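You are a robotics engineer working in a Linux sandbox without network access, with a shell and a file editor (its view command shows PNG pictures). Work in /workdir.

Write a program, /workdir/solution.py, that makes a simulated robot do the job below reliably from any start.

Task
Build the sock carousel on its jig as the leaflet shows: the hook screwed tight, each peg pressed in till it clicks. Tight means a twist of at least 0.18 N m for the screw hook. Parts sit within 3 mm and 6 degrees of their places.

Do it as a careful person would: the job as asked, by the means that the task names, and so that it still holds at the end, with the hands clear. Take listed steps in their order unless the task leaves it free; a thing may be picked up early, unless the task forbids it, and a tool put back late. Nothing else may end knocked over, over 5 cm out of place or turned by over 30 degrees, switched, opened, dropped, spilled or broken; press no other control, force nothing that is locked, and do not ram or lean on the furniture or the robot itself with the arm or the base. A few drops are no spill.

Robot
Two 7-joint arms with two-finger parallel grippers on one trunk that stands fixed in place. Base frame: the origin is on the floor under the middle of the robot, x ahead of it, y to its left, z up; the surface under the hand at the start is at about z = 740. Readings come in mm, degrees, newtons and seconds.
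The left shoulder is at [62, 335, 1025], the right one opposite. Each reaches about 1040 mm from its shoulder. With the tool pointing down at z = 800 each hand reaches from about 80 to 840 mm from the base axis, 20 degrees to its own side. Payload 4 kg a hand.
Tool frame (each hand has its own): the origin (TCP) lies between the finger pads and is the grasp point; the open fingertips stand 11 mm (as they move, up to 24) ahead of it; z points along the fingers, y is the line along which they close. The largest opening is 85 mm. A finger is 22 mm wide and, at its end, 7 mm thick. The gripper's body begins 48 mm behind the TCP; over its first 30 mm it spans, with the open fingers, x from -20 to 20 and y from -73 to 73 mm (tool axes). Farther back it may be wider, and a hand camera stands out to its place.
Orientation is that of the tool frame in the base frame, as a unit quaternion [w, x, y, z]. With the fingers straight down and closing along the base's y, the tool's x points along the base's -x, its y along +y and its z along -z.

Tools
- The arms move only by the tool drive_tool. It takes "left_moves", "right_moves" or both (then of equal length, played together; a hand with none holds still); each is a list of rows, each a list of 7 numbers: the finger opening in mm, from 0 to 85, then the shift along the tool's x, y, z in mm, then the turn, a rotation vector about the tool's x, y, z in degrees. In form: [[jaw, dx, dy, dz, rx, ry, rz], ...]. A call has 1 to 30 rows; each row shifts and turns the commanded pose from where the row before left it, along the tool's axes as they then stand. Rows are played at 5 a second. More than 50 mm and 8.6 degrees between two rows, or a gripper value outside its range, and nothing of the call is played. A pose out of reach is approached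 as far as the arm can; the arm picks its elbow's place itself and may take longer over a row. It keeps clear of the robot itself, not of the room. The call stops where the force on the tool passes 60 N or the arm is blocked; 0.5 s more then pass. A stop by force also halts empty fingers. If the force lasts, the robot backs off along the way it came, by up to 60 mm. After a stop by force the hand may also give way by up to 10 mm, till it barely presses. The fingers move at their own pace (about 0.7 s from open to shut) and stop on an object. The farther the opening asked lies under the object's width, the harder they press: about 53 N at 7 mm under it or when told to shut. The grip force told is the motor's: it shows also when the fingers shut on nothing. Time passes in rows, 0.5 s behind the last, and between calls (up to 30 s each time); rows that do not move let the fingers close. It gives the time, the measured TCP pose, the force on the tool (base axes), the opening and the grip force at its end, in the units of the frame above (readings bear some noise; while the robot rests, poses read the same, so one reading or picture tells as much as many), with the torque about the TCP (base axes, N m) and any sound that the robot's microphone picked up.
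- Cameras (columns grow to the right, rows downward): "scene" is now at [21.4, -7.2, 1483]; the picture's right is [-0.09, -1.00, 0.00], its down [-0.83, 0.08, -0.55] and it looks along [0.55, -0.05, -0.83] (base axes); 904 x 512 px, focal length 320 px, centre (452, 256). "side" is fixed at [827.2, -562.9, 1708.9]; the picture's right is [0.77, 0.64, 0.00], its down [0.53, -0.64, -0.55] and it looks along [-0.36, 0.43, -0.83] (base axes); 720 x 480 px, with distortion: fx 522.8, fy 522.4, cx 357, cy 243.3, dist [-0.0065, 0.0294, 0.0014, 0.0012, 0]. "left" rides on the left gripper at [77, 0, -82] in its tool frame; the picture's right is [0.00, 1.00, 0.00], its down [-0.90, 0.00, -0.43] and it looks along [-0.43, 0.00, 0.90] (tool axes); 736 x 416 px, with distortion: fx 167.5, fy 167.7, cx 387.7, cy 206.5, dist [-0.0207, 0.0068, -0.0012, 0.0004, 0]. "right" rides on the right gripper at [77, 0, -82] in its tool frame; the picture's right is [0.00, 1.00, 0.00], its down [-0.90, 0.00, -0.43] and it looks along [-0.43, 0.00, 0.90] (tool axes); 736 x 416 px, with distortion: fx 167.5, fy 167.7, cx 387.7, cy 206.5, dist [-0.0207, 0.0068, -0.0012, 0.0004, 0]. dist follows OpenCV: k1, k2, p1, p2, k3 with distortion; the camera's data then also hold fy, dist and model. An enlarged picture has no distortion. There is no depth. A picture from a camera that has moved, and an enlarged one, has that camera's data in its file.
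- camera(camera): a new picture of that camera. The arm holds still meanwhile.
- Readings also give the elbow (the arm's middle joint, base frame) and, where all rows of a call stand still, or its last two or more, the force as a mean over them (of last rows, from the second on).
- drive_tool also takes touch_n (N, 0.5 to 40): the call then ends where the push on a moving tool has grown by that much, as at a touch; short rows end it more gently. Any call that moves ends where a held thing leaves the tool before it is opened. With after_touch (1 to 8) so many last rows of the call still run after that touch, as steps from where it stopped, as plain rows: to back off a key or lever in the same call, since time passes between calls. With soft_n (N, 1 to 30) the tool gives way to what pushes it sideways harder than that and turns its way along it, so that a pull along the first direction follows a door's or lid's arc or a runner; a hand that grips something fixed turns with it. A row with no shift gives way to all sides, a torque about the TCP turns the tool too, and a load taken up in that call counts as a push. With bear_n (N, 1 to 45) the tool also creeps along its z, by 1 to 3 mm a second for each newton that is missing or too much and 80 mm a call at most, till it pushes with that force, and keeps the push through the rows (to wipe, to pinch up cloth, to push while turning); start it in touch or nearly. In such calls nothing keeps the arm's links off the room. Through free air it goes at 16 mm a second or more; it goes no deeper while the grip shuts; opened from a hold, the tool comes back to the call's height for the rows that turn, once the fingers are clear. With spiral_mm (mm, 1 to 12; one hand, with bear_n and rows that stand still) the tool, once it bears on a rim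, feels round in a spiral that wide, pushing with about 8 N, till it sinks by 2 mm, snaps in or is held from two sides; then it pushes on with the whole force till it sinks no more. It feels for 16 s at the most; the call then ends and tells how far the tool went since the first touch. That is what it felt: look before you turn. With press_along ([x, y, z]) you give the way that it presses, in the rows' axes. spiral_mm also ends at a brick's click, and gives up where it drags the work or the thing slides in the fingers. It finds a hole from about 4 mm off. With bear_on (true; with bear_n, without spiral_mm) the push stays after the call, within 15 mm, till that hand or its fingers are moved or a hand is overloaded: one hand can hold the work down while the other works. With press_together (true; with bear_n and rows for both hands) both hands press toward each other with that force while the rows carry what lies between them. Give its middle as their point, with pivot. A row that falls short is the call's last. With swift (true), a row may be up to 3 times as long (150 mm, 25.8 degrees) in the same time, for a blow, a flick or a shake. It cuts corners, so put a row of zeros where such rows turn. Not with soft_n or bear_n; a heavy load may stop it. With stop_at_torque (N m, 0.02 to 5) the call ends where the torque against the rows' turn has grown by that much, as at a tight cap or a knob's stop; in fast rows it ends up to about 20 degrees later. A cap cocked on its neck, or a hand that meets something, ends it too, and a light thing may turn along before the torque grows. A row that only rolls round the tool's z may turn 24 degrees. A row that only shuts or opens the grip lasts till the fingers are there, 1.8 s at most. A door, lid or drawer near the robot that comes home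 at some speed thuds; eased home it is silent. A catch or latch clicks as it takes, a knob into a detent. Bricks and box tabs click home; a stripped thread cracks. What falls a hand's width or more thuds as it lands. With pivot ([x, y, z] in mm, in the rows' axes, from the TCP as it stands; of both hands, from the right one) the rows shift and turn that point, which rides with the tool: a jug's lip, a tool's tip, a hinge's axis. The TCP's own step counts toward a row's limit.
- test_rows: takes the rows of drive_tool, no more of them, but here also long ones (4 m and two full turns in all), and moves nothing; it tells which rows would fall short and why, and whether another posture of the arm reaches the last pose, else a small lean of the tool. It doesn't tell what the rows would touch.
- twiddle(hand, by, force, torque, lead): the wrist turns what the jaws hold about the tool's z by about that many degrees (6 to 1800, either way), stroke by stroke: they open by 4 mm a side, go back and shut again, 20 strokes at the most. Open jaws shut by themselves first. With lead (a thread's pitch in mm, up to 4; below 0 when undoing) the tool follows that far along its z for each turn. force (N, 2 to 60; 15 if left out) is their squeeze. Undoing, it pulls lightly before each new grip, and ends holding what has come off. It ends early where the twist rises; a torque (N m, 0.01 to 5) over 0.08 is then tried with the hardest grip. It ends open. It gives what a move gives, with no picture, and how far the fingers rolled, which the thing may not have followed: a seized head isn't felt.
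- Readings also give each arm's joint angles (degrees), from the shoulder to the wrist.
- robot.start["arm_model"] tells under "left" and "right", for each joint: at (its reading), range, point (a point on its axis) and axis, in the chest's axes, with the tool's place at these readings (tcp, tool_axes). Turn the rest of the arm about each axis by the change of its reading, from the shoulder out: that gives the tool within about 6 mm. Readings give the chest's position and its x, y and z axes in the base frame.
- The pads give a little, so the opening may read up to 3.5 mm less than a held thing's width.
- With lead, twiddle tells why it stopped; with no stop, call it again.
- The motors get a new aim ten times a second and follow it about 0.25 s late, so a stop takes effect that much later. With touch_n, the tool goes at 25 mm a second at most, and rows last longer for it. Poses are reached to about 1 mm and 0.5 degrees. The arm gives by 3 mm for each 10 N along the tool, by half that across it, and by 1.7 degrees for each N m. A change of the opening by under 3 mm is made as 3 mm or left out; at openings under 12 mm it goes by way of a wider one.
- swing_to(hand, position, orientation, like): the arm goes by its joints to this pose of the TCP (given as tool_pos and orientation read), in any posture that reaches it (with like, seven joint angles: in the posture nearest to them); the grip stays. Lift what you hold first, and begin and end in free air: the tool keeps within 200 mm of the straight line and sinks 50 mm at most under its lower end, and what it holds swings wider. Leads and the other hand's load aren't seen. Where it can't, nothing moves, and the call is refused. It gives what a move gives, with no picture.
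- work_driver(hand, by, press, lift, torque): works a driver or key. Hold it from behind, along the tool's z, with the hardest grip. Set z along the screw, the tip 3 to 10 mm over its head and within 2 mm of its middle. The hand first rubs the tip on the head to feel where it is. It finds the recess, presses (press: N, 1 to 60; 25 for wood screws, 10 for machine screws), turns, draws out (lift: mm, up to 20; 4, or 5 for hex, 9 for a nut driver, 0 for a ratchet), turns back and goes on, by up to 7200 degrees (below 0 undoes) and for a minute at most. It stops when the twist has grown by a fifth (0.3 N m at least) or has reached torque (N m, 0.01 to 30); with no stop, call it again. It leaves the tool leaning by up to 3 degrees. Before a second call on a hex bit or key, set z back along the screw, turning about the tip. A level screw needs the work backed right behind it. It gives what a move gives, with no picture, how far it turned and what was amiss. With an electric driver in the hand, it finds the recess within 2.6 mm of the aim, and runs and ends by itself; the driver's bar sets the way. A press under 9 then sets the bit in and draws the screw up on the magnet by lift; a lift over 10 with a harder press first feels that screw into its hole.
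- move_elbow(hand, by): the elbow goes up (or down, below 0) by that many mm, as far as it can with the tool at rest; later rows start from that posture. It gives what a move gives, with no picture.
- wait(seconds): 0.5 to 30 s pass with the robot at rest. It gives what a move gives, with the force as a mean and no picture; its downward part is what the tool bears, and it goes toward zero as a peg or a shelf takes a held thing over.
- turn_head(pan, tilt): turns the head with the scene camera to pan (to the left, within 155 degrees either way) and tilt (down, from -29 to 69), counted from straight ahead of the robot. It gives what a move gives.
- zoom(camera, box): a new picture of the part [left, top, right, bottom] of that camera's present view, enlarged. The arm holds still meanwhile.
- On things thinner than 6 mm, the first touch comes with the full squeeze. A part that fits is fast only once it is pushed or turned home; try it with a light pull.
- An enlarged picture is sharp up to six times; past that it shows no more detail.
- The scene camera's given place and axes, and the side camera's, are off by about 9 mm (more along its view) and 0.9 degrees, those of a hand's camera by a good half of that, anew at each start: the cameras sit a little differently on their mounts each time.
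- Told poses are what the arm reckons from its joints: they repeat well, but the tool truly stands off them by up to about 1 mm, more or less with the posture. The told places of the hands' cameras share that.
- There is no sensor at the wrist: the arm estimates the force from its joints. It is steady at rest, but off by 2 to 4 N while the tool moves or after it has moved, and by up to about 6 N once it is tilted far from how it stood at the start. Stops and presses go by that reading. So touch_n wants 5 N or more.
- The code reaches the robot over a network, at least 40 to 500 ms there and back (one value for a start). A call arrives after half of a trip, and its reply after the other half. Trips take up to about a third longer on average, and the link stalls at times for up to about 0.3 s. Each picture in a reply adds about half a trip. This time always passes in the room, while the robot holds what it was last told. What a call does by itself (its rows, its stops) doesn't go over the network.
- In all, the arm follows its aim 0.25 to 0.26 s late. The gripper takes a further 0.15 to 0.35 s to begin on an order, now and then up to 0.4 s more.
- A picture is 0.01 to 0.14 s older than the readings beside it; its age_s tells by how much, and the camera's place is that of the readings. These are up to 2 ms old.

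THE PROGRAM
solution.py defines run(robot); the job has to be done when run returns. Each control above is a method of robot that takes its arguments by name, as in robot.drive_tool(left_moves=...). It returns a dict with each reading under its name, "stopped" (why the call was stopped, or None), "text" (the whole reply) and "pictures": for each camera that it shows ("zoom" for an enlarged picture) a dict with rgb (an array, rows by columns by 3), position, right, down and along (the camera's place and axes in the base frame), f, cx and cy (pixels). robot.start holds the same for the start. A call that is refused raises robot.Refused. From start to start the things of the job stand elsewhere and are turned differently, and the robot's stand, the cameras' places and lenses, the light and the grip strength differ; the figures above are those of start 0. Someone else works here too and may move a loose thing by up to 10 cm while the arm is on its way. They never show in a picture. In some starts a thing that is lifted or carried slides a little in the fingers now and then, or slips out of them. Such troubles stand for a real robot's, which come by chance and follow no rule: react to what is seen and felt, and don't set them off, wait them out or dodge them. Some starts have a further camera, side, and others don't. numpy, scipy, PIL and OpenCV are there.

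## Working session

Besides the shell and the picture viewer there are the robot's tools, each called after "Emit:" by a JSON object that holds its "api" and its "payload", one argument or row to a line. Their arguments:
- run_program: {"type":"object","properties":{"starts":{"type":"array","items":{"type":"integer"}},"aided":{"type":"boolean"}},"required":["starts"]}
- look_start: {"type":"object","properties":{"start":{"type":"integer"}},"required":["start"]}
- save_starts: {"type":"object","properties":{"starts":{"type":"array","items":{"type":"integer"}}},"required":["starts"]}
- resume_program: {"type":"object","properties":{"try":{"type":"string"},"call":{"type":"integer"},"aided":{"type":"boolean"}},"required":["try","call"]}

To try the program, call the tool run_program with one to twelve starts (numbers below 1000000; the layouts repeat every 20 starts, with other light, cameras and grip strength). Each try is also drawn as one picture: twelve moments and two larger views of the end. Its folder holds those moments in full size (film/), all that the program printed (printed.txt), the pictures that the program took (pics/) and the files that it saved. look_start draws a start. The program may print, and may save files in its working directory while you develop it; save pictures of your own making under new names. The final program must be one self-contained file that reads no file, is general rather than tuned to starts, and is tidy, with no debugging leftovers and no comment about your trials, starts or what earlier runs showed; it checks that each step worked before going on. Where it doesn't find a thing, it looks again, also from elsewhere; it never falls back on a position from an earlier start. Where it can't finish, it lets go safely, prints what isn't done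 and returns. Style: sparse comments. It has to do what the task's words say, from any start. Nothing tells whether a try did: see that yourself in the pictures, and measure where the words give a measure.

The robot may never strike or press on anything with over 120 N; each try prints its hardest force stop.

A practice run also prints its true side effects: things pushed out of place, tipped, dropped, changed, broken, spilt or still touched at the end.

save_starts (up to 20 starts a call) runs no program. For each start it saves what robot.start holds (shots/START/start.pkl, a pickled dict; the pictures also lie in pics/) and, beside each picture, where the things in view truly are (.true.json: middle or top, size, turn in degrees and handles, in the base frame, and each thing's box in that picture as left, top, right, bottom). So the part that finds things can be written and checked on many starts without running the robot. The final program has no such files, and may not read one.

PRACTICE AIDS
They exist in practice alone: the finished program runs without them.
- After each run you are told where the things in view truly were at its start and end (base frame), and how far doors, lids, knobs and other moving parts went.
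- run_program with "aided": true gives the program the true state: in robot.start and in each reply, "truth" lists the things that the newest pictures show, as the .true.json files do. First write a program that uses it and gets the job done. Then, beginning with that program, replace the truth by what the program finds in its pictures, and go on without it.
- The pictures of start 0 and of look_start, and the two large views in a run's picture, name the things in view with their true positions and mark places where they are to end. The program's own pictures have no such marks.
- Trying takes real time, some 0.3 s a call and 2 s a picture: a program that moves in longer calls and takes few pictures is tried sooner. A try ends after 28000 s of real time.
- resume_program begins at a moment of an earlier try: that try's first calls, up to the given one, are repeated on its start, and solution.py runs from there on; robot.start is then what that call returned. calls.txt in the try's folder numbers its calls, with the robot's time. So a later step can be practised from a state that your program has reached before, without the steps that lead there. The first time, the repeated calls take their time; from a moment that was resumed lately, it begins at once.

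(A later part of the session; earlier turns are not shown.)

```bash
cd /workdir && sed -n 1,400p src/h_job.py
```

```text
# ---------------------------------------------------------------- the job

TIGHT = 0.55    # N m as read, which leaves room for the reading's error
THREAD = 9.5    # the hook stands less than this too high once the stud is in its nut
PATIENCE = 14   # attempts at one step


class GiveUp(Exception):
    """The job can't be finished."""


def sits(views, kind, goal, expected=False):
    """Whether the pictures show a part in its seat. One that is expected may be partly hidden."""
    score, T = match([view.keyed(kind.colour) for view in views], kind.shape, goal, (2, 2, 3, 2, 2, 4), (6, *FINE))
    return within(kind, T, goal) and (score > 0.3 if expected else score > SURE and coloured(views, kind, T))


def within(kind, T, goal):
    heights = (apply(T, kind.shape.cloud) - apply(goal, kind.shape.cloud))[:, 2]
    return np.abs(heights).max() < kind.slack and np.linalg.norm((T - goal)[:2, 3]) < 5


class Bench:
    """What stands on the table, and moves among it."""

    def __init__(self, robot):
        self.robot = robot
        self.hands = [Hand(robot, "left"), Hand(robot, "right")]
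        self.jig = self.rest = self.leaflet = None
        self.seats = carousel()
        self.loose = []
        self.doubted = []       # spots where a part wasn't what it had seemed from above

    def other(self, hand):
        return self.hands[hand is self.hands[0]]

    def holder(self):
        return next((hand for hand in self.hands if hand.part), None)

    def room(self, hand, without=None, colour=None):
        """All that stands on the table but one part or seat, or only what has the colour."""
        jig = self.jig if hand.jig is None else hand.jig
        things = [(JIG, jig, "wood"), (REST, self.rest, "wood"), (LEAFLET, self.leaflet, "white")]
        things += [(part.kind.shape, part.pose, part.kind.colour) for part in self.loose if part is not without]
        things += [(seat.kind.shape, jig @ seat.place, seat.kind.colour)
                   for seat in self.seats if seat.filled and seat is not without]
        s = Shape()
        for shape, T, own in things:
            if T is not None and colour in (None, own):
                s.add(shape, T, False)
        return s

    def masked(self, views, without=None):
        return [view.behind(self.room(view.hand, without)) for view in views]

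    def travel(self, hand, goal, *onward, alone=True):
        """Goes to the goal; False, with no move, where that or the poses after it can't be reached."""
        other = self.other(hand)
        if alone:
            self.park(other)
        poses = route(hand, goal, self.room(hand).add(gripper_shape(other.gap), other.pose).add(other.load, other.pose))
        if poses is None or not hand.can([*poses, *onward]):
            return False
        if not hand.go(*poses):
            raise Mishap(f"the {hand.side} hand was stopped on its way")
        hand.aim = hand.pose
        return True

    def approach(self, stance, alone=True):
        if not self.travel(stance.hand, stance.above, stance.tool, alone=alone):
            stance.hand.failed.append(stance.tool)
            raise Blocked(f"the {stance.hand.side} hand can't get there that way")

    def park(self, hand):
        """Takes the hand out of the way, and its arm back into the usual posture."""
        goal = downward(430, 480 * hand.sign, 1020, 180 + 30 * hand.sign)
        if apart(hand.pose, goal)[0] > 30 and not self.travel(hand, goal, alone=False):
            hand.go(hand.within_reach(shift(z=max(1060 - hand.aim[2, 3], 0)) @ hand.aim), step=20)
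        elif np.abs(np.subtract(hand.read("joint angles"), PARKED))[:6].max() < 100:
            return
        hand.swing(goal, PARKED)

    def overhead(self, stations):
        """Pictures straight down from high over the table."""
        views = []
        for hand in self.hands:
            for x, y in stations:
                poses = [downward(x, y * hand.sign, 1080, yaw) for yaw in (90, -90)]
                if self.travel(hand, min(poses, key=lambda T: apart(T, hand.pose)[1] + 20 * hand.strain(T))):
                    views.append(hand.zoom((hand.lens["cx"], 0), 0.6))
        return views

    def circle(self, hand, middle, points):
        """Pictures of the points from all round."""
        room, views = self.room(hand), []
        outward = np.degrees(np.arctan2(*(middle - hand.shoulder)[1::-1]))
        sense = np.sign(hand.posture(hand.pose)[2]) or 1
        for roll, lean in zip(np.linspace(140, -140, 7) * sense, (18, -15, 15, -20, 0, 20, -15)):
            for distance, share in product((250, 320), (1, 0.5, 0, -0.5)):
                T = turn(z=outward + 180 + roll) @ turn(y=lean * share) @ FLIP @ CAMERA
                T = hand.within_reach(shift(*middle - T[:3, 3]) @ T @ shift(z=-distance) @ inv(CAMERA))
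                if spare(room, [T], 85, hand.load.cloud) > 20 and hand.posture(T)[1] < 112 and self.travel(hand, T):
                    views.append(hand.look(points, 15))
                    break
        if len(views) < 3:
            raise Blocked(f"the {hand.side} hand finds too few places to look from")
        return views

    def viewer(self, spot):
        return min(self.hands, key=lambda hand: np.linalg.norm(spot - hand.shoulder) + 250 * bool(hand.part))

    def calibrate(self, hand):
        """Finds how the hand's camera truly sits, from pictures of the jig."""
        views = self.circle(hand, apply(self.jig, (0, 0, 50)), apply(self.jig, JIG.cloud))
        views = [view.behind(REST.moved(self.rest)) for view in views]

        def stage(v):
            hand.mount, hand.jig = shift(z=depth) @ nudge(v[:6]), self.jig @ nudge(v[6:])
            return [(view, JIG, hand.jig) for view in views]

        spread = (5, 5, 7, 0.6, 0.6, 0.6, 12, 12, 3, 0.2, 0.2, 3)
        for depth in (0, 12, -12):
            if solve(stage, spread, (24, 20, 16, 14, 12, 10, 8, 6, 4, 3, 2, 1.5, 1, 0.7, 0.7))[1] > 0.4:
                return
        hand.mount, hand.jig = np.eye(4), None
        raise Mishap(f"the {hand.side} camera doesn't show the jig clearly")

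    def survey(self):
        """Finds all that is on the table, looking from more places while something is missing."""
        views, reviewed, self.loose = [], False, []
        for stations in (((480, 80), (480, 380)), ((620, 250), (420, 210)), ((640, 430), (420, 470))):
            views += self.overhead(stations)
            if self.find_stands(views):
                if any(hand.jig is None for hand in self.hands):
                    for hand in self.hands[::-1]:
                        if hand.jig is None:
                            self.calibrate(hand)
                    self.find_stands(views)
                elif not reviewed:
                    views += self.review()
                reviewed = True
                self.find_parts(views)
                self.hunt(views)
                if not self.missing():
                    return
        if not reviewed:
            raise Mishap("the jig, the peg rest or the leaflet isn't seen")

    def find_stands(self, views):
        survey, seen = Survey(views), self.hands[0].jig
        jig = survey.jig() if seen is None else seen
        if jig is None:
            return False
        self.jig = shift(*jig[:2, 3], TABLE) @ turn(z=45 + wrap(heading(jig) - 45, 90))
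        survey.known = self.built()
        rest, leaflet = survey.rest(), survey.leaflet()
        self.rest = self.rest if rest is None else rest
        self.leaflet = self.leaflet if leaflet is None else leaflet
        return self.rest is not None and self.leaflet is not None

    def built(self):
        s = JIG.moved(self.jig)
        for seat in self.seats:
            if seat.filled:
                s.add(seat.kind.shape, self.jig @ seat.place, False)
        return s

    def missing(self):
        """The kinds of the parts that are still needed and haven't been found."""
        wanted = [seat.kind for seat in self.seats if not seat.filled]
        for part in self.loose + [hand.part for hand in self.hands if hand.part]:
            if part.kind in wanted:
                wanted.remove(part.kind)
        return wanted

    def find_parts(self, views):
        """Finds the parts that stand in the rest or lie on the table in a usual way."""
        def trusted(parts):
            return [part for part in parts if all(np.linalg.norm(part.middle - spot) > 25 for spot in self.doubted)]

        survey = Survey(views)
        survey.known = self.built()
        self.loose = trusted(survey.pegs(self.rest))
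        survey.known.add(REST, self.rest).add(LEAFLET, self.leaflet)
        self.loose += trusted(survey.lying(self.missing()))

    def hunt(self, views):
        """Looks from all round at whatever has the colour of a missing part."""
        for kind in dict.fromkeys(self.missing()):
            spots = traces(self.masked(views), kind.colour, self.room(self.hands[0], colour=kind.colour))
            for spot in spots[:self.missing().count(kind) + 2]:
                if kind in self.missing():
                    self.study(kind, spot)

    def study(self, kind, spot):
        hand = self.viewer(spot)
        reach = np.ptp(kind.shape.cloud, axis=0).max() / 2 + 10
        try:
            views = self.masked(self.circle(hand, spot, spot + reach * np.vstack([np.eye(3), -np.eye(3)])))
        except Blocked:
            return self.park(hand)
        score, T = stray_pose(views, kind, spot, self.room(hand, colour=kind.colour))
        if score > SURE and coloured(views, kind, T):
            if kind.shape is COVER and tilt(T) > 90:
                T = T @ shift(z=10) @ turn(x=180)
            seat = next((seat for seat in self.open_seats()
                         if seat.kind is kind and within(kind, T, hand.jig @ seat.place)), None)
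            if seat:
                seat.fill(True)
            else:
                self.loose.append(Part(kind, T, stray=True))

    def open_seats(self):
        """The seats that the present step may have filled, and those whose parts nothing holds down yet."""
        now = next(seat.kind for seat in self.seats if not seat.done)
        last = next((seat.kind for seat in self.seats[::-1] if seat.filled), None)
        return [seat for seat in self.seats if (seat.kind is now and not seat.done and now.shape is not HOOK)
                or (seat.kind is last and last.shape in (HUB, ARM))]

    def review(self):
        """Sees which of the open seats hold their parts, and returns the pictures."""
        middle = apply(self.jig, (0, 0, 95))
        hand = self.viewer(middle)
        views = self.circle(hand, middle, [apply(self.jig @ turn(z=a), (150, 0, 95)) for a in range(0, 360, 90)])
        for seat in self.open_seats():
            seat.fill(sits(self.masked(views, seat), seat.kind, hand.jig @ seat.place, seat.filled))
        return views


class Carrier(Bench):
    """Picks parts up, passes them from hand to hand and sets them down."""

    def seat_stances(self, hand, seat, grips):
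        goals = [hand.jig @ seat.place @ turn(z=a) for a in seat.kind.turns]
        return stances(hand, goals, grips, self.room(hand), seat.kind.entry + 14)

    def takes(self, part, more=Shape()):
        grips, rooms = part.grips(), {hand: self.room(hand, part).add(more) for hand in self.hands}
        return [take for hand, room in rooms.items() if not covered(part, room)
                for take in stances(hand, [part.pose], grips, room)]

    def gives(self, seat):
        return [give for hand in self.hands for give in self.seat_stances(hand, seat, seat.kind.grips)]

    def best_pass(self, kind, giver, hold, gives):
        """The other hand's grip, the openings and the part's pose for passing it on, and the cost."""
        taker, room = self.other(giver), self.room(giver)
        by_grip = {}
        for give in sorted(gives, key=lambda give: give.strain):
            if give.hand is taker:
                by_grip.setdefault(give.grip, []).append(give)
        usable = ((grip, jaws) for grip, options in by_grip.items()
                  if (jaws := passing_jaws(hold, grip)) and easiest(options))
        best, least = None, np.inf
        for grip, jaws in islice(usable, 8):
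            pose, cost = meeting(kind.shape, giver, hold, taker, grip, room, max(self.jig[0, 3] - 60, 400))
            if cost + grip.cost < least:
                best, least = (grip, jaws, pose), cost + grip.cost
        return best, least

    def plan_pick(self, seat, parts):
        """The part to pick up for the seat and the stance for it, leaving suitable parts for its like."""
        parts = parts or [part for part in self.loose if part.kind is seat.kind]
        seats = [seat] + [s for s in self.seats if s.kind is seat.kind and not s.filled and s is not seat]
        takes, gives = [self.takes(part) for part in parts], [self.gives(s) for s in seats[:len(parts)]]
        costs = [[min(direct(mine, ends)[1], 12) for mine in takes] for ends in gives]
        first = linear_sum_assignment(costs)[1][0] if parts else None
        for k in sorted(range(len(parts)), key=lambda k: (not parts[k].stray, k != first)):
            take = direct(takes[k], gives[0])[0] or self.indirect(seat.kind, takes[k], gives[0])
            if take:
                return parts[k], take
        raise Mishap(f"no {seat.kind.name} is seen where a hand can get at it")

    def indirect(self, kind, takes, gives):
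        """The best pick for passing the part to the other hand, or else for setting it down elsewhere."""
        free = (take for take in sorted(takes, key=lambda take: take.strain) if take.squeeze < np.inf)
        return cheapest((take.strain + take.squeeze + 0.25,
                         lambda t=take: min(self.best_pass(kind, t.hand, t.grip, gives)[1] / 4, 5), take)
                        for take in islice(free, 20))[0]

    def sight(self, hand, part, lies):
        """Looks closely at a loose part and corrects its pose; returns by how much."""
        kind, before = part.kind, part.pose
        views = self.masked([hand.look(apply(part.pose, kind.shape.cloud), 14).keyed(kind.colour)], part)
        if part.lie:
            ground = part.pose @ inv(part.lie.pose)
            ground[2, 3] = hand.jig[2, 3]
            score, lie, ground = best_lie(views, lies, ground, (8, 6, *FINE))
            pose = ground @ lie.pose
        else:
            lie, spot = None, shift(*part.middle)
            shape = kind.shape.moved(inv(spot) @ before)
            score, T = max((match(views, shape, spot @ shift(x, y), (10, 10, 1.5, 0, 0, 10), (8, 6, *FINE))
                            for x, y in ((0, 0), *product((4, -4), (4, -4)))), key=lambda entry: entry[0])
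            pose = T @ inv(spot) @ before
        if score < SURE or not coloured(views, kind, pose):
            raise Mishap(f"the {kind.name} isn't where it was", part.middle)
        part.pose, part.lie = pose, lie
        return max(apart(before, pose))

    def grasp(self, plan):
        """Grips the part that plan() names, planning anew if it lies otherwise than thought."""
        for _ in range(4):
            part, take = plan()
            if take is None:
                break
            hand, grip = take.hand, take.grip
            hand.jaw = take.jaw
            self.approach(take)
            if self.sight(hand, part, part.kind.lies) > 8:
                continue
            tool = part.pose @ grip.pose @ hand.bias
            hand.go(shift(z=HOVER - 8) @ tool)
            hand.go(tool, step=8, touch_n=8)
            if (hand.pose - tool)[2, 3] > 3:
                hand.failed.append(tool)
                raise Mishap(f"the fingers met something on the way to the {part.kind.name}", part.middle)
            if self.sight(hand, part, [part.lie]) > 6:
                raise Mishap(f"the {part.kind.name} has moved")
            hand.grip(0)
            if abs(hand.gap - grip.width) > 4:
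                hand.release(take.jaw)
                hand.failed.append(tool)
                raise Mishap(f"the fingers didn't shut squarely on the {part.kind.name}", part.middle)
            self.loose.remove(part)
            hand.part, hand.hold, hand.misses = part, Grip(grip.pose, grip.width), 0
            return hand
        raise Mishap(f"the {part.kind.name} can't be gripped", part.middle)

    def fetch(self, plan):
        hand = self.grasp(plan)
        kind = hand.part.kind
        if not hand.rise(max(HOVER, kind.entry + 25)):
            hand.release(min(hand.gap + 14, 85))
            raise Mishap(f"the {kind.name} didn't come up")
        self.check_held(hand)
        return hand

    def check_held(self, hand):
        """Measures how the part sits in the fingers; a long slide is believed less than a short one."""
        def worth(fitted):
            explained, of = view.explained(held, fitted[0])
            return fitted[1] * np.sqrt(explained / (of + 1e-6)) - sum(apart(fitted[0], view.tool)) / 250

        held, spread = hand.load, (1.5, 0.7, 4, 1, 4, 2)
        view = hand.look(apply(hand.pose, held.cloud), 14).keyed(hand.part.kind.colour)
        view.mask = gripper_shape(hand.gap, False).moved(view.tool)
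        T, share = fit([view], held, view.tool, spread)
        if share < 0.68:
            slides = product((0, -5, 5), (0,), (0, 5, -5), (0,), (0, -10, 10), (0,))
            fits = [fit([view], held, view.tool @ nudge(v), spread) for v in slides]
            T, share = max([(T, share)] + [fitted for fitted in fits if fitted[1] > 0.6], key=worth)
        if share > SURE:
            hand.hold.pose = hand.hold.pose @ inv(T) @ view.tool

    def set_down(self, hand):
        """Lays the held part on a free spot of the table, within reach of both hands if there is one."""
        part, room = hand.part, self.room(hand)
        spots = np.array([(self.jig[0, 3] + x, self.jig[1, 3] + y, TABLE + 8)
                          for x in range(-40, 160, 45) for y in range(-450, 451, 45)])
        needed = np.ptp(part.kind.shape.cloud, axis=0).max() / 2 + 35
        free = room.clearance(spots, needed + 40) - needed
        lowest = max(hand.load.cloud[:, 2].max(), finger_reach(hand.gap) + 2)
        ways = [(lie.pose, lie, 0) for lie in part.kind.lies if lie.yaws]
        ways.append((downward(0, 0, lowest) @ inv(hand.hold.pose), None, 5))
        if part.stray:
            under = apply(part.pose, part.kind.shape.cloud)[:, 2].min()
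            ways.append((shift(*-part.middle[:2], 1 - under) @ part.pose, None, 2))
        options = []
        for (x, y, _), width in zip(spots[free > 0], free[free > 0]):
            far = max(np.hypot(*(h.shoulder[:2] - (x, y))) for h in self.hands)
            for (pose, lie, more), yaw in product(ways, range(0, 360, 30)):
                for stance in stances(hand, [shift(x, y, hand.jig[2, 3]) @ turn(z=yaw) @ pose], [hand.hold], room):
                    cost = stance.strain + more + 4 * ramp(far, 600, 850) - width / 40
                    options.append((cost, lambda s=stance: s.squeeze, (stance, lie)))
        found, _ = cheapest(options)
        if found is None:
            raise GiveUp(f"there is no room to set the {part.kind.name} down")
        stance, part.lie = found
        self.approach(stance)
        hand.go(shift(z=-3) @ stance.tool @ hand.bias, step=4, touch_n=6)
        hand.release(stance.jaw)
        part.pose, part.stray = stance.pose, not part.lie
        self.loose.append(part)
        hand.rise(HOVER)
        if not part.lie:
            raise Mishap(f"the {part.kind.name} may have tipped over")

    def extract(self, part, hand, grip):
        """Takes a part that is hemmed in out into the open."""
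        tool, jaw = part.pose @ grip.pose, round(grip.width + 9)
        outside = tool @ shift(z=-SLANT)
        hand.failed.append(tool)
        hand.jaw = jaw
        if not self.travel(hand, outside, tool):
            raise Mishap(f"the {hand.side} hand can't get at the {part.kind.name} that way")
        hand.go(tool, step=5, touch_n=8)
        if apart(hand.pose, tool)[0] < 5:
            hand.grip(0)
        if not hand.go(outside, step=5, touch_n=12):
```

```bash
cd /workdir && sed -n 401,760p src/h_job.py; cat src/y_run.py
```

```text
            hand.grip(jaw)
            hand.go(outside, step=5, touch_n=12)
        if hand.jaw or hand.gap < 4:
            raise Mishap(f"the {part.kind.name} didn't come out")
        self.loose.remove(part)
        hand.part, hand.hold, hand.misses = part, Grip(grip.pose, hand.gap), MISSES
        self.set_down(hand)

    def make_way(self):
        """Moves parts that are hemmed in, and those that the carousel's arms would hem in."""
        for part in self.loose:
            if (part.stray or part.lie) and not easiest(self.takes(part)):
                if found := way_in(self.hands, part, self.room(self.hands[0], part)):
                    self.extract(part, *found)
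                    raise Mishap(f"the {part.kind.name} may have shifted in the fingers")
                if part.lie:
                    raise Mishap(f"the {part.kind.name} seems to lie against something", part.middle)
        arms = Shape()
        for seat in self.seats:
            if seat.kind.shape is ARM and not seat.filled:
                arms.add(ARM, self.jig @ seat.place, False)
        for part in [part for part in self.loose if part.lie and arms.solids]:
            if not easiest(self.takes(part, arms)) and easiest(self.takes(part)):
                self.set_down(self.fetch(lambda: (part, easiest(self.takes(part)))))

    def pass_on(self, giver, seat):
        """Gives the part to the other hand, in a grip that suits the seat. False where there is none."""
        taker, part = self.other(giver), giver.part
        plan, _ = self.best_pass(part.kind, giver, giver.hold, self.seat_stances(taker, seat, seat.kind.grips))
        if plan is None:
            return False
        grip, (opening, jaw), pose = plan
        for hand, tool, back in ((giver, pose @ giver.hold.pose, 0), (taker, pose @ grip.pose, BACK)):
            if not self.travel(hand, tool @ shift(z=-back), tool @ shift(z=back - BACK), alone=hand is giver):
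                hand.failed.append(tool)
                raise Blocked(f"the hands can't meet to pass the {part.kind.name}")
            taker.jaw = jaw
        self.check_held(giver)
        pose = giver.pose @ inv(giver.bias) @ inv(giver.hold.pose)
        view = taker.look(apply(pose, part.kind.shape.cloud)).behind(gripper_shape(giver.gap).moved(giver.pose))
        pose, share = fit([view.keyed(part.kind.colour)], part.kind.shape, pose, (3, 3, 3, 2, 2, 2), (8, 6, *FINE))
        tool = pose @ grip.pose @ taker.bias
        if share < 0.35:
            taker.failed.append(tool)
            raise Blocked(f"the {taker.side} camera doesn't show the {part.kind.name} clearly")
        near = taker.go(tool @ shift(z=10 - BACK)) and taker.go(tool, step=6, touch_n=8)
        if near:
            taker.grip(0)
        if not near or abs(taker.gap - grip.width) > 4:
            taker.release(jaw)
            taker.failed.append(tool)
            raise Mishap(f"the {taker.side} hand can't take the {part.kind.name}")
        taker.part, taker.hold, taker.misses = part, Grip(grip.pose, grip.width), 0
        giver.release(opening)
        giver.go(giver.aim @ shift(z=-BACK), step=12)
        self.park(giver)
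        self.check_held(taker)
        return True


class Builder(Carrier):
    """Builds the parts in."""

    def locate(self, seat, stance):
        """The part's pose in the seat, corrected by a look at what carries it."""
        hand, goal, base = stance.hand, stance.pose, seat.base
        shape, T = (base.kind.shape, hand.jig @ base.place) if base else (JIG, hand.jig)
        views = [hand.look(apply(T, shape.cloud))]
        if base:
            views = self.masked(views, base)
        if len(views[0].visible(shape, T)[0]) < 40:
            return goal
        found, share = fit(views, shape, T, (2, 2, 0, 0, 0, 0 if shape is COVER else 3))
        if share < 0.4:
            hand.failed.append(stance.tool)
            raise Mishap(f"the place for the {seat.kind.name} doesn't look as it should")
        if seat.kind.shape is ARM:
            pin = apply(goal, (-66, 0, 0))
            return shift(*apply(found @ inv(T), pin) - pin) @ goal
        return found @ inv(T) @ goal

    def insert(self, hand, seat, stance):
        """Lowers the held part into the seat, trying a little to each side where it catches."""
        kind = seat.kind
        self.approach(stance)
        offsets, limit = 0.8 * np.array([(0, 0), (0, 0), (0, 1), (0, -1), (1, 0), (-1, 0)]), kind.slack
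        if kind.shape is HOOK:
            offsets, limit = 2.2 * offsets[:, ::-1], THREAD + 3 * hand.misses
        for dx, dy in offsets:
            self.check_held(hand)
            goal = self.locate(seat, stance)
            tool = goal @ shift(dx, dy) @ hand.hold.pose @ hand.bias
            hand.go(shift(z=stance.hover) @ tool @ inv(hand.pose) @ hand.aim, step=10)
            hand.settle(shift(z=kind.entry + 2) @ tool)
            hand.go(shift(z=-kind.entry - (3 if kind.shape is PEG else 5)) @ hand.aim,
                    step=max(1.5, kind.entry / 27), touch_n=7)
            height = (hand.pose - tool)[2, 3]
            if height < limit:
                return goal
            hand.rise(stance.hover - height, 6)
            hand.aim = hand.pose
        hand.misses += 1
        hand.failed.append(stance.tool)
        raise Mishap(f"the {kind.name} doesn't go in")

    def inspect(self, hand, seat, goal):
        if not sits(self.masked([hand.look(apply(goal, seat.kind.shape.cloud))], seat), seat.kind, goal):
            raise Mishap(f"the {seat.kind.name} doesn't seem to sit in its place")

    def fill(self, seat, parts=None):
        hand = self.holder() or self.fetch(partial(self.plan_pick, seat, parts))
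        options = self.seat_stances(hand, seat, [hand.hold])
        if seat.kind.shape is HOOK:     # the first stroke needs the wrist's whole range
            options = [stance for stance in options if 115 < hand.posture(stance.tool)[2] < 150]
        stance = easiest(options)
        if hand.misses >= MISSES or (stance is None and not self.pass_on(hand, seat)):
            self.set_down(hand)
        elif stance:
            clicks = hand.clicks
            goal = self.insert(hand, seat, stance)
            if seat.kind.shape is HOOK:
                return self.screw(hand, seat, True)
            hand.release(stance.jaw)
            hand.rise(45)
            self.inspect(hand, seat, goal)
            seat.fill(True)
            seat.done |= hand.clicks > clicks

    def fit_hook(self, seat):
        """Puts the hook on the stud and screws it down, or goes on where it already stands there."""
        for part in self.loose:
            T = inv(self.jig @ seat.place) @ part.pose
            if part.kind is seat.kind and np.hypot(*T[:2, 3]) < 5 and tilt(T) < 8 and abs(T[2, 3]) < 12:
                part.pose = self.jig @ seat.place @ shift(*T[:3, 3]) @ turn(z=heading(T))
                hand = self.grasp(lambda: (part, easiest(t for t in self.takes(part) if t.grip in RING_GRIPS)))
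                return self.screw(hand, seat, T[2, 3] > 6)
        self.fill(seat)

    def twist(self, hand, angle, drop=0.0, **options):
        """Rolls the tool about its axis; clockwise from above is positive."""
        start, n = hand.aim, int(np.ceil(abs(angle) / (12 if options else 22.5)))
        return hand.go(*[start @ shift(z=drop * k / n) @ turn(z=angle * k / n) for k in range(1, n + 1)],
                       spin=24, **options)

    def regrip(self, hand, low):
        """Takes the hook's ring anew, by half turns, with the wrist's roll just above `low`."""
        part, back = hand.part, (hand.posture(hand.aim)[2] - low) // 180 * 180
        if back:
            hand.release(62)
            self.twist(hand, back)
            hand.grip(0)
            hand.part, hand.hold.pose = part, hand.hold.pose @ turn(z=back)
            hand.check_hold()

    def tighten(self, hand):
        """Tightens the snug hook with the hub in the middle of its play on the key.

        Turning back drags the hub to one end of the play; a push keeps it in the middle afterward.
        """
        def must(moved):
            if not moved:
                raise Mishap("the hand was stopped while it turned the hook")

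        self.regrip(hand, -115)
        must(self.twist(hand, -78) and self.twist(hand, 3.8))
        hand.pause()
        slack = hand.read("torque")[2]
        must(hand.go(hand.aim @ shift(z=9), step=3) and self.twist(hand, 40))
        for _ in range(18):
            must(self.twist(hand, 4))
            hand.pause()
            if hand.read("torque")[2] - slack > TIGHT:
                return True
        hand.rise(9)
        return False

    def screw(self, hand, seat, fresh):
        """Screws the hook, which the hand holds on the stud, down till it is tight."""
        try:
            if fresh:
                hand.go(hand.aim @ shift(z=4.5), step=1.5)
                self.twist(hand, hand.posture(hand.aim)[2] + 95, 3)
            for _ in range(18):
                self.regrip(hand, -20)
                free = self.twist(hand, hand.posture(hand.aim)[2] + 95, 0.7, stop_at_torque=0.3)
                if not free and self.tighten(hand):
                    break
            else:
                raise Mishap("the hook doesn't get tight")
            yaw = heading(inv(hand.jig) @ hand.pose @ inv(hand.hold.pose))
        finally:
            hand.release(40)
            hand.rise(70)
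        seat.place = shift(z=seat.place[2, 3]) @ turn(z=yaw)
        self.inspect(hand, seat, hand.jig @ seat.place)
        seat.fill(True)

    def press(self, seats):
        """Presses pegs home with shut fingertips. Of two, each hand holds the carousel down for the other."""
        options = [[stance for hand in self.hands
                    for stance in stances(hand, [hand.jig @ seat.place], THUMBS, self.room(hand, seat), 25)]
                   for seat in seats]
        chosen, _ = cheapest((sum(s.strain for s in group), partial(crowding, group), group)
                             for group in product(*options) if len({s.hand for s in group}) == len(group))
        if chosen is None:
            raise Mishap(f"a {seats[0].kind.name} can't be reached to press it")
        hands, tops = [stance.hand for stance in chosen], {}
        for seat, stance, hand in zip(seats, chosen, hands):
            hand.jaw = 0.0
            self.approach(stance, alone=not tops)
            tops[hand] = self.locate(seat, stance) @ stance.grip.pose @ hand.bias
        for hand in hands:
            hand.go(shift(z=5) @ tops[hand] @ inv(hand.pose) @ hand.aim, step=6)
            hand.pause()
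        unloaded = {hand: hand.force for hand in hands}
        pressing = [hand for hand, seat in zip(hands, seats) if not seat.done]
        due, full = self.clicks + len(pressing), set()
        self.together(hands, -10)
        for hand in pressing * 2:       # a click may come from the other hand's peg
            if self.clicks < due and hand not in full and self.push(hand, unloaded[hand], tops[hand]):
                full.add(hand)
        for seat in seats:
            seat.done |= self.clicks >= due or (seat.forced and len(full) == len(pressing))
            seat.forced |= len(full) == len(pressing)
        self.together(hands, 40)
        if not all(seat.done for seat in seats):
            for stance in chosen:
                stance.hand.failed.append(stance.tool)
            raise Mishap(f"a {seats[0].kind.name} didn't click")

    @property
    def clicks(self):
        return sum(hand.clicks for hand in self.hands)

    def push(self, hand, unloaded, top):
        """Pushes a peg till a click. True where, with none, it bore more than any catch needs."""
        start, clicks, force = hand.aim, hand.clicks, np.zeros(3)
        while hand.clicks == clicks and force[2] < 49 and (start - hand.aim)[2, 3] < 45:
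            if not hand.go(shift(*np.clip(force[:2] / 5, -1, 1), -3 if force[2] < 40 else -1.5) @ hand.aim):
                break
            hand.pause()
            force = hand.force - unloaded
        on_top = abs((hand.pose - top)[2, 3]) < 7
        hand.go(start, step=5)
        return on_top and force[2] > 45 and hand.clicks == clicks

    def together(self, hands, height):
        """Moves the hands up or down at once."""
        moves = {}
        for hand in hands:
            moves[f"{hand.side}_moves"], aims = hand.rows([shift(z=height * k / 6) @ hand.aim for k in range(1, 7)])
            hand.aim = aims[-1]
        reply = self.robot.drive_tool(**moves)
        hands[0].clicks += clicks_in(reply)
        for hand in hands:
            hand.reply = reply
        if reply["stopped"]:
            raise Mishap("the hands were stopped at the pegs")

    def advance(self):
        """Takes the next step of the leaflet, the seats farthest from the pegs' hand first."""
        kind = next(seat.kind for seat in self.seats if not seat.done)
        shoulder = self.hands[int(self.rest[1, 3] < self.jig[1, 3])].shoulder
        todo = sorted((seat for seat in self.seats if seat.kind is kind and not seat.done),
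                      key=lambda seat: -np.linalg.norm((self.jig @ seat.place)[:3, 3] - shoulder))
        empty, holder = [seat for seat in todo if not seat.filled], self.holder()
        if holder and (holder.part.kind is not kind or not empty):
            self.set_down(holder)
        elif kind.shape is HOOK:
            self.fit_hook(todo[0])
        elif kind.shape is not PEG:
            self.fill(todo[0])
        elif holder or not todo[0].filled:
            self.fill_slot(todo, empty)
        elif kind is KINDS["red"]:
            self.press(todo[:1])
        else:
            pegs = [seat for seat in self.seats if seat.kind.shape is PEG and seat.done]
            self.press([todo[0], min(pegs, key=lambda seat: seat.place[:2, 3] @ todo[0].place[:2, 3])])

    def fill_slot(self, todo, empty):
        """A peg for a slot that is hard to serve goes by way of a near one, where the other hand takes it."""
        def cost(parts, seat):
            return direct([take for part in parts for take in self.takes(part)], self.gives(seat))[1]

        holder = self.holder()
        if holder:
            served = (seat for seat in empty if easiest(self.seat_stances(holder, seat, [holder.hold])))
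            return self.fill(next(served, empty[0]))
        far, pegs = empty[0], [part for part in self.loose if part.kind is empty[0].kind]
        straight = cost(pegs, far)
        for near in todo[:todo.index(far):-1] if straight > 3 else ():
            part = Part(near.kind, self.jig @ near.place)
            was, near.filled = near.filled, False
            if cost([part], far) < straight - 1:
                if was:
                    self.loose.append(part)
                    return self.fill(far, [part])
                if cost(pegs, near) < 3:
                    return self.fill(near)
            near.filled = was
        return self.fill(far)

    def withdraw(self):
        """Takes both hands out of the way, wherever they were stopped."""
        for hand in sorted(self.hands, key=lambda hand: bool(hand.part)):
            hand.pause()
            hand.aim = hand.pose
            hand.check_hold()
            if hand.pose[2, 3] < 1000:
                away = shift(z=40) @ hand.aim if hand.part else hand.aim @ shift(z=-BACK)
                hand.go(hand.within_reach(away), step=5, touch_n=12)
        for hand in sorted(self.hands, key=lambda hand: bool(hand.part)):
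            self.park(hand)
            if not hand.part and hand.gap < 80:
                hand.grip(85)

    def build(self):
        astray, lost, best, attempts = True, True, 0, 0
        while not all(seat.done for seat in self.seats):
            progress = sum(seat.filled + seat.done for seat in self.seats)
            if progress > best:
                best, attempts, self.doubted = progress, 0, []
                for hand in self.hands:
                    hand.failed = []
            attempts += 1
            if attempts > PATIENCE:
                raise GiveUp("one step failed again and again")
            try:
                if astray:
                    self.withdraw()
                if lost:
                    self.survey()
                    if not self.holder():
                        self.make_way()
                astray = lost = False
                self.advance()
            except (Mishap, self.robot.Refused) as mishap:
                print(f"Trying again: {mishap}.")
                astray, lost = True, lost or not isinstance(mishap, Blocked)
                if getattr(mishap, "spot", None) is not None:
                    self.doubted.append(mishap.spot)

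    def finish(self):
        """Sets down what is still held and takes the hands away."""
        for _ in range(4):
            try:
                self.withdraw()
                if not self.holder():
                    return
                self.set_down(self.holder())
            except (Mishap, GiveUp, self.robot.Refused) as mishap:
                print(f"Clearing up: {mishap}.")


def run(robot):
    job = Builder(robot)
    try:
        job.build()
        print("The carousel is built.")
    except GiveUp as reason:
        print(f"Stopped: {reason}. Not done:", ", ".join(seat.kind.name for seat in job.seats if not seat.done))
    job.finish()
```

```bash
cd /workdir && cat src/g_plan.py; cat work/tk.py work/sv.py work/sm.py
```

```text
# ---------------------------------------------------------------- planning

HOVER = 60.0    # how far over a grip the hand stops to look
BACK = 70.0     # how far the hands draw back from a part that they pass
SLANT = 130.0   # the straight way in to a part that is hemmed in
BOUNDS = np.array([(-np.inf, -630, TABLE), (930, 750, np.inf)])     # the table, and walls that may stand beside it


def spare(room, tools, gap, load=np.zeros((0, 3))):
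    """The least room, in mm, that the gripper and its load have to spare at these tool poses."""
    points, needs = gripper_cloud(round(gap))
    points, needs = np.vstack([points, load]), np.r_[needs, np.full(len(load), 3.0)]
    world = np.vstack([apply(T, points) for T in tools])
    gaps = np.minimum(room.clearance(world), np.minimum(world - BOUNDS[0], BOUNDS[1] - world).min(1))
    return (gaps.reshape(len(tools), -1) - needs).min()


def cheapest(options):
    """Of (cost, check, value), the value that is cheapest once its slow check is added, and that cost."""
    found, least = None, np.inf
    for cost, check, value in sorted(options, key=lambda option: option[0]):
        if cost >= least:
            break
        cost += check()
        if cost < least:
            found, least = value, cost
    return found, least


class Stance:
    """A hand that comes from above to hold a part at a pose with a grip."""

    def __init__(self, hand, pose, grip, room, hover=HOVER):
        self.hand, self.pose, self.grip, self.room, self.hover = hand, pose, grip, room, hover
        self.tool = pose @ grip.pose
        self.above = shift(z=hover) @ self.tool
        self.jaw = min(grip.width + 20, 82)
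        self.strain = np.inf
        lean = tilt(self.tool @ FLIP)
        if lean < 33:
            self.strain = max(hand.strain(self.tool), hand.strain(self.above)) + (lean / 20) ** 2 + grip.cost / 2
            self.strain += hand.doubt(self.tool)

    @cached_property
    def squeeze(self):
        """A cost for want of room. It also narrows the opening where that helps."""
        width = self.grip.width
        tools = [shift(z=z) @ self.tool for z in (3, 18, 38, self.hover)]
        shut = spare(self.room, tools[:1], width)
        if shut < 0:
            return np.inf
        costs = {}
        for more, cost in ((22, 0.0), (14, 0.1), (8, 0.6)) if width else ((0, 0.0),):
            free = min(shut, spare(self.room, tools, width + more))
            costs[width + more] = cost + 2 * ramp(-free, -3.2, 0) if free >= 0 else np.inf
            if free > 3.2:
                break
        self.jaw = min(costs, key=costs.get)
        return costs[self.jaw]


def stances(hand, poses, grips, room, hover=HOVER):
    made = (Stance(hand, pose, grip, room, hover) for pose in poses for grip in grips)
    return [stance for stance in made if stance.strain < np.inf]


def easiest(options):
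    return cheapest((stance.strain, lambda s=stance: s.squeeze, stance) for stance in options)[0]


def direct(takes, gives):
    """The best of the stances for picking up that also serves for setting down, and the cost of both."""
    onward = {}
    for give in gives:
        onward.setdefault((give.hand, give.grip), []).append(give)
    return cheapest((take.strain + give.strain, lambda t=take, g=give: t.squeeze + g.squeeze, take)
                    for take in takes for give in onward.get((take.hand, take.grip), ()))


def covered(part, room):
    """Whether a part that lies low down would catch on something if it were lifted."""
    points = apply(part.pose, part.kind.shape.cloud)
    lifted = np.vstack([points + (0, 0, z) for z in range(20, 130, 10)])
    return points[:, 2].max() < TABLE + 66 and room.clearance(lifted).min() < 2


def slants(part):
    """Grips from any side, however askew, for a part that is hemmed in."""
    shape = part.kind.shape
    grid = lattice(shape.cloud.min(0) + 0.5, shape.cloud.max(0), 2.5).reshape(-1, 3)
    body = apply(part.pose, grid[shape.clearance(grid) < 0])
    for yaw in range(0, 360, 12):
        frame = shift(*part.middle[:2]) @ turn(z=yaw)
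        along, _, up = apply(inv(frame), body).T
        for x, lean in product(np.arange(along.min() + 4, along.max() - 3, 9), range(-65, 66, 13)):
            low = up[np.abs(along - x) < 25].min() + 1.5 + 11 * abs(np.sin(np.radians(lean)))
            tips = frame @ shift(x, 0, low) @ turn(y=lean) @ FLIP
            u, v, w = apply(inv(tips), body).T
            inside, held = (np.abs(u) < 14) & (w < 2), np.sum((np.abs(u) < 10) & (w < -1))
            across, halves = v[inside], (v[inside & (u < 0)], v[inside & (u >= 0)])
            if held < 25 or min(map(len, halves)) == 0 or abs(np.ptp(halves[0]) - np.ptp(halves[1])) > 10:
                continue
            if (width := np.ptp(across) + 2.5) < 75:
                tool = tips @ shift(y=across.min() + np.ptp(across) / 2, z=-finger_reach(0.75 * width))
                yield Grip(inv(part.pose) @ tool, width, width / 20 + 60 / held + (lean / 40) ** 2)


def way_in(hands, part, room):
    """The hand and the grip that get best at a part that is hemmed in, or None."""
    def tight(grip):
        tool, jaw = part.pose @ grip.pose, grip.width + 9
        way = [tool @ shift(z=-back) for back in np.linspace(15, SLANT, 6)]
        way += [shift(z=z) @ way[-1] for z in (30, 60, 100)]
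        load = apply(inv(grip.pose), part.kind.shape.cloud)
        free = (spare(room, [tool], jaw) > -1.5 and spare(room, way, jaw) > 0 and spare(room, way, jaw, load) > -4
                and part.kind.shape.clearance(apply(grip.pose, gripper_cloud(round(jaw))[0])).min() > 0)
        return 0 if free else np.inf

    options = []
    for grip, hand in product(slants(part), hands):
        tool = part.pose @ grip.pose
        cost = grip.cost + max(hand.strain(tool), hand.strain(tool @ shift(z=-SLANT))) + hand.doubt(tool)
        options.append((cost, partial(tight, grip), (hand, grip)))
    return cheapest(options)[0]


def route(hand, goal, room):
    """Poses to the goal that rise no higher than needed and keep the wrist off its stops, or None."""
    start = hand.aim
    gap = hand.gap if hand.part else max(hand.gap, hand.jaw)
    load = hand.load.cloud
    at_goal = spare(room, [goal], gap, load)
    if at_goal < -2:
        return None
    enough = min(16, spare(room, [start], gap, load), at_goal) - 1.5
    rolled = -hand.sign * hand.read("joint angles")[6]

    def rolls(poses):
        return np.unwrap([rolled] + [hand.posture(T)[2] for T in [start, *poses]], period=360)[1:]

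    extra = min((0, 360, -360), key=lambda more: np.abs(rolls(between(start, goal, more))).max() + abs(more) / 99)
    for height in np.arange(min(start[2, 3], goal[2, 3]), TABLE + 480, 25):
        A, B = (shift(z=max(height - T[2, 3], 0)) @ T for T in (start, goal))
        poses = [hand.within_reach(T) for T in between(start, A) + between(A, B, extra) + between(B, goal)] or [goal]
        middles = [shift(*(T - U)[:3, 3] / 2) @ U for T, U in zip([start, *poses], poses)]
        if spare(room, poses + middles, gap, load) >= enough:
            return poses
    return None


def passing_jaws(hold, grip):
    """Openings with which one hand can let go and the other take hold, or None where they'd clash."""
    far = shift(z=TABLE + 1000)
    jaws = []
    for mine, other in ((hold, grip), (grip, hold)):
        room = Shape().add(gripper_shape(other.width), far @ other.pose)
        tools = [far @ mine.pose @ shift(z=-back) for back in (0, 20, 45)]
        if spare(room, tools[:1], mine.width) < 2:
            return None
        jaws.append(next((mine.width + more for more in (22, 12) if spare(room, tools, mine.width + more) > 0), None))
    return jaws if all(jaws) else None


def meeting(shape, giver, hold, taker, grip, room, x):
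    """The part's pose in the air at which the hands can best pass it, and the cost."""
    def tight(ways):
        roomy = (spare(room, tools, own.width + 22, apply(inv(own.pose), shape.cloud)) > 25 for _, own, tools in ways)
        return 0 if all(roomy) else np.inf

    a, b = hold.pose[:3, 2], grip.pose[:3, 2]
    across = unit(a - b)
    up = -unit(a + b + 0.01 * hold.pose[:3, 0])
    up = unit(up - across * (up @ across))
    R = np.eye(4)
    R[:3, :3] = [taker.sign * np.cross(across, up), taker.sign * across, up]
    R = R @ shift(*-(hold.pose + grip.pose)[:3, 3] / 2)
    pitches = range(0, 360, 30) if a @ b < -0.6 else (0, 25, -25)
    options = []
    for y, z, pitch in product(range(-250, 251, 100), range(110, 380, 45), pitches):
        T = shift(x, y, TABLE + z) @ turn(y=pitch) @ R
        ways = [(hand, own, [T @ own.pose, T @ own.pose @ shift(z=-BACK)])
                for hand, own in ((giver, hold), (taker, grip))]
        cost = z / 150 + sum(max(map(hand.strain, tools)) + hand.doubt(tools[0]) for hand, _, tools in ways)
        options.append((cost, partial(tight, ways), T))
    return cheapest(options)


def crowding(group):
    """A cost for want of room, with the hands in these stances at once."""
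    cost = sum(stance.squeeze for stance in group)
    if len(group) == 2:
        a, b = group
        crossed = a.hand.sign * (a.tool - b.tool)[1, 3] < 0
        if crossed or spare(Shape().add(gripper_shape(0), a.tool), [b.tool], 0) < 25:
            return np.inf
        cost += sum(abs(stance.hand.posture(stance.tool)[2]) for stance in group) / 180
    return cost


import sys,glob,pickle,json,os
for f in sorted(glob.glob('/workdir/src/[a-y]_*.py')): exec(compile(open(f).read(),f,'exec'))
np.set_printoptions(precision=2, suppress=True, linewidth=200)
def draw(view,items,sc=1.0,reach=None):
    im=cv2.resize(view.rgb[:,:,::-1],None,fx=sc,fy=sc,interpolation=cv2.INTER_CUBIC).copy()
    for shape,T in items:
        p,t=view.visible(shape,T)
        for u in view.project(apply(T,p)):
            cv2.circle(im,tuple(np.round(((u+.5)*sc-.5)*16).astype(int)),12,(255,0,255),-1,cv2.LINE_AA,4)
    return im
def tile(ims,cols,out,sc=1):
    H=max(i.shape[0] for i in ims);W=max(i.shape[1] for i in ims)
    rows=(len(ims)+cols-1)//cols
    M=np.zeros((rows*H,cols*W,3),np.uint8)
    for k,i in enumerate(ims): M[k//cols*H:k//cols*H+i.shape[0],k%cols*W:k%cols*W+i.shape[1]]=i
    if sc!=1: M=cv2.resize(M,None,fx=sc,fy=sc,interpolation=cv2.INTER_AREA)
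    cv2.imwrite(out,M)
def ps(T): return f"{T[:3,3]} rv{rotvec(T)}"
def fitdims(build,dims,free,stage,nv,spread,reaches):
    """stage(v)-> list of (view,T); joint fit of dims"""
    dims=dict(dims); v=np.zeros(nv); spread=np.r_[spread,np.full(len(free),3.)]
    for reach in reaches:
        sh=build(**dims); pairs=[]
        for view,T in stage(v):
            idx,p,t=view.visible(sh,T)
            pairs.append((idx,apply(inv(T),view.eye),*view.find_edges(apply(T,p),t@T[:3,:3].T,reach)))
        weight=np.concatenate([p[-1] for p in pairs])
        def mis(u,s): return np.concatenate([((view.project(apply(T,s.edges(eye)[0][idx]))-px)*n).sum(1) for (view,T),(idx,eye,px,n,_) in zip(stage(u),pairs)])
        m=mis(v,sh); J=[(mis(v+.01*e,sh)-m)/.01 for e in np.eye(nv)]
        for k in free:
            for eps in (1e-4,-1e-4):
                s2=build(**{**dims,k:dims[k]+eps})
                if len(s2.points)==len(sh.points) and len(s2.cores)==len(sh.cores): break
            J.append((mis(v,s2)-m)/eps)
        J=np.stack(J,1); left=m
        for soft in (reach,reach/2,reach/4,reach/4):
            w=weight/(1+(left/soft)**2)**2/.25
            st=-np.linalg.solve(J.T@(J*w[:,None])+np.diag(spread**-2.),J.T@(w*m)+np.r_[v,np.zeros(len(free))]/spread**2); left=m+J@st
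        v=v+st[:nv]
        for k,x in zip(free,st[nv:]): dims[k]+=x
    stage(v)
    print('median miss',np.median(np.abs(left[weight>.3])),'share',np.mean((weight>.15)&(np.abs(left)<.4)))
    print({k:round(float(x),2) for k,x in dims.items()})
    return v,dims
class FH:
    def __init__(self,mount=np.eye(4),grey=np.full(3,85.)): self.mount=mount; self.offset=np.zeros(3); self.grey=grey
def mkview(e):
    C=e['told']; rgb=e['rgb'] if 'rgb' in e else cv2.imdecode(e['png'],1)
    v=View(dict(rgb=rgb,f=e['f'],cx=e['centre'][0]+.5,cy=e['centre'][1]+.5,right=C[:3,0],down=C[:3,1],along=C[:3,2],position=C[:3,3]),FH(inv(C)@e['pose'],e.get('grey',np.full(3,85.))))
    v.mask.solids=list(e['solids']); v.mask.corners=list(e.get('corners',[])); v.mask=v.mask if 'corners' in e else Shape().add(gripper_shape(85,False),v.tool); v.e=e; v.tag=e.get('tag'); return v
def load(path): return [mkview(e) for e in pickle.load(open(path,'rb'))]
# usage: sv.py run v1 v2 ... : show views with their fits
exec(open('/workdir/work/tk.py').read())
run=glob.glob(f'/workdir/runs/{sys.argv[1]}*')[0]
L=pickle.load(open(run+'/log2.pkl','rb'))
ims=[]
for a in sys.argv[2:]:
    n=int(a.rstrip('r')); e=L['views'][n]; im=cv2.imdecode(e['png'],1)[:,:,::-1].copy()
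    fs=[f for f in L['fits'] if f['view']==n]
    if fs and not a.endswith('r'):
        f=max(fs,key=lambda f:f['share'])
        for u in f['px']: cv2.circle(im,tuple(np.round(u*16).astype(int)),12,(255,0,255),-1,cv2.LINE_AA,4)
        cv2.putText(im,f"{f['who']} {f['share']:.2f}",(60,20),0,.6,(0,0,255),2)
    cv2.putText(im,str(n),(5,20),0,.6,(0,0,255),2)
    ims.append(im)
tile(ims,1 if len(ims)==1 else 2 if len(ims)<=6 else 3,'/workdir/work/o.png',1 if len(ims)<=6 else .75)
# usage: sm.py run:v[r] ... : show views of several runs with their FIRST fit
exec(open('/workdir/work/tk.py').read())
ims=[]
for a in sys.argv[1:]:
    r,a=a.split(':'); L=pickle.load(open(glob.glob(f'/workdir/runs/{r}')[0]+'/log2.pkl','rb'))
    n=int(a.rstrip('r')); e=L['views'][n]; im=cv2.imdecode(e['png'],1)[:,:,::-1].copy()
    fs=[f for f in L['fits'] if f['view']==n]
    if fs and not a.endswith('r'):
        f=fs[0]
        for u in f['px']: cv2.circle(im,tuple(np.round(u*16).astype(int)),12,(255,0,255),-1,cv2.LINE_AA,4)
        cv2.putText(im,f"{f['who']} {f['share']:.2f}",(200,20),0,.6,(0,0,255),2)
    cv2.putText(im,r+':'+str(n),(5,20),0,.6,(0,0,255),2)
    ims.append(im)
tile(ims,1 if len(ims)==1 else 2 if len(ims)<=6 else 3,'/workdir/work/o.png',1 if len(ims)<=4 else .75)
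```

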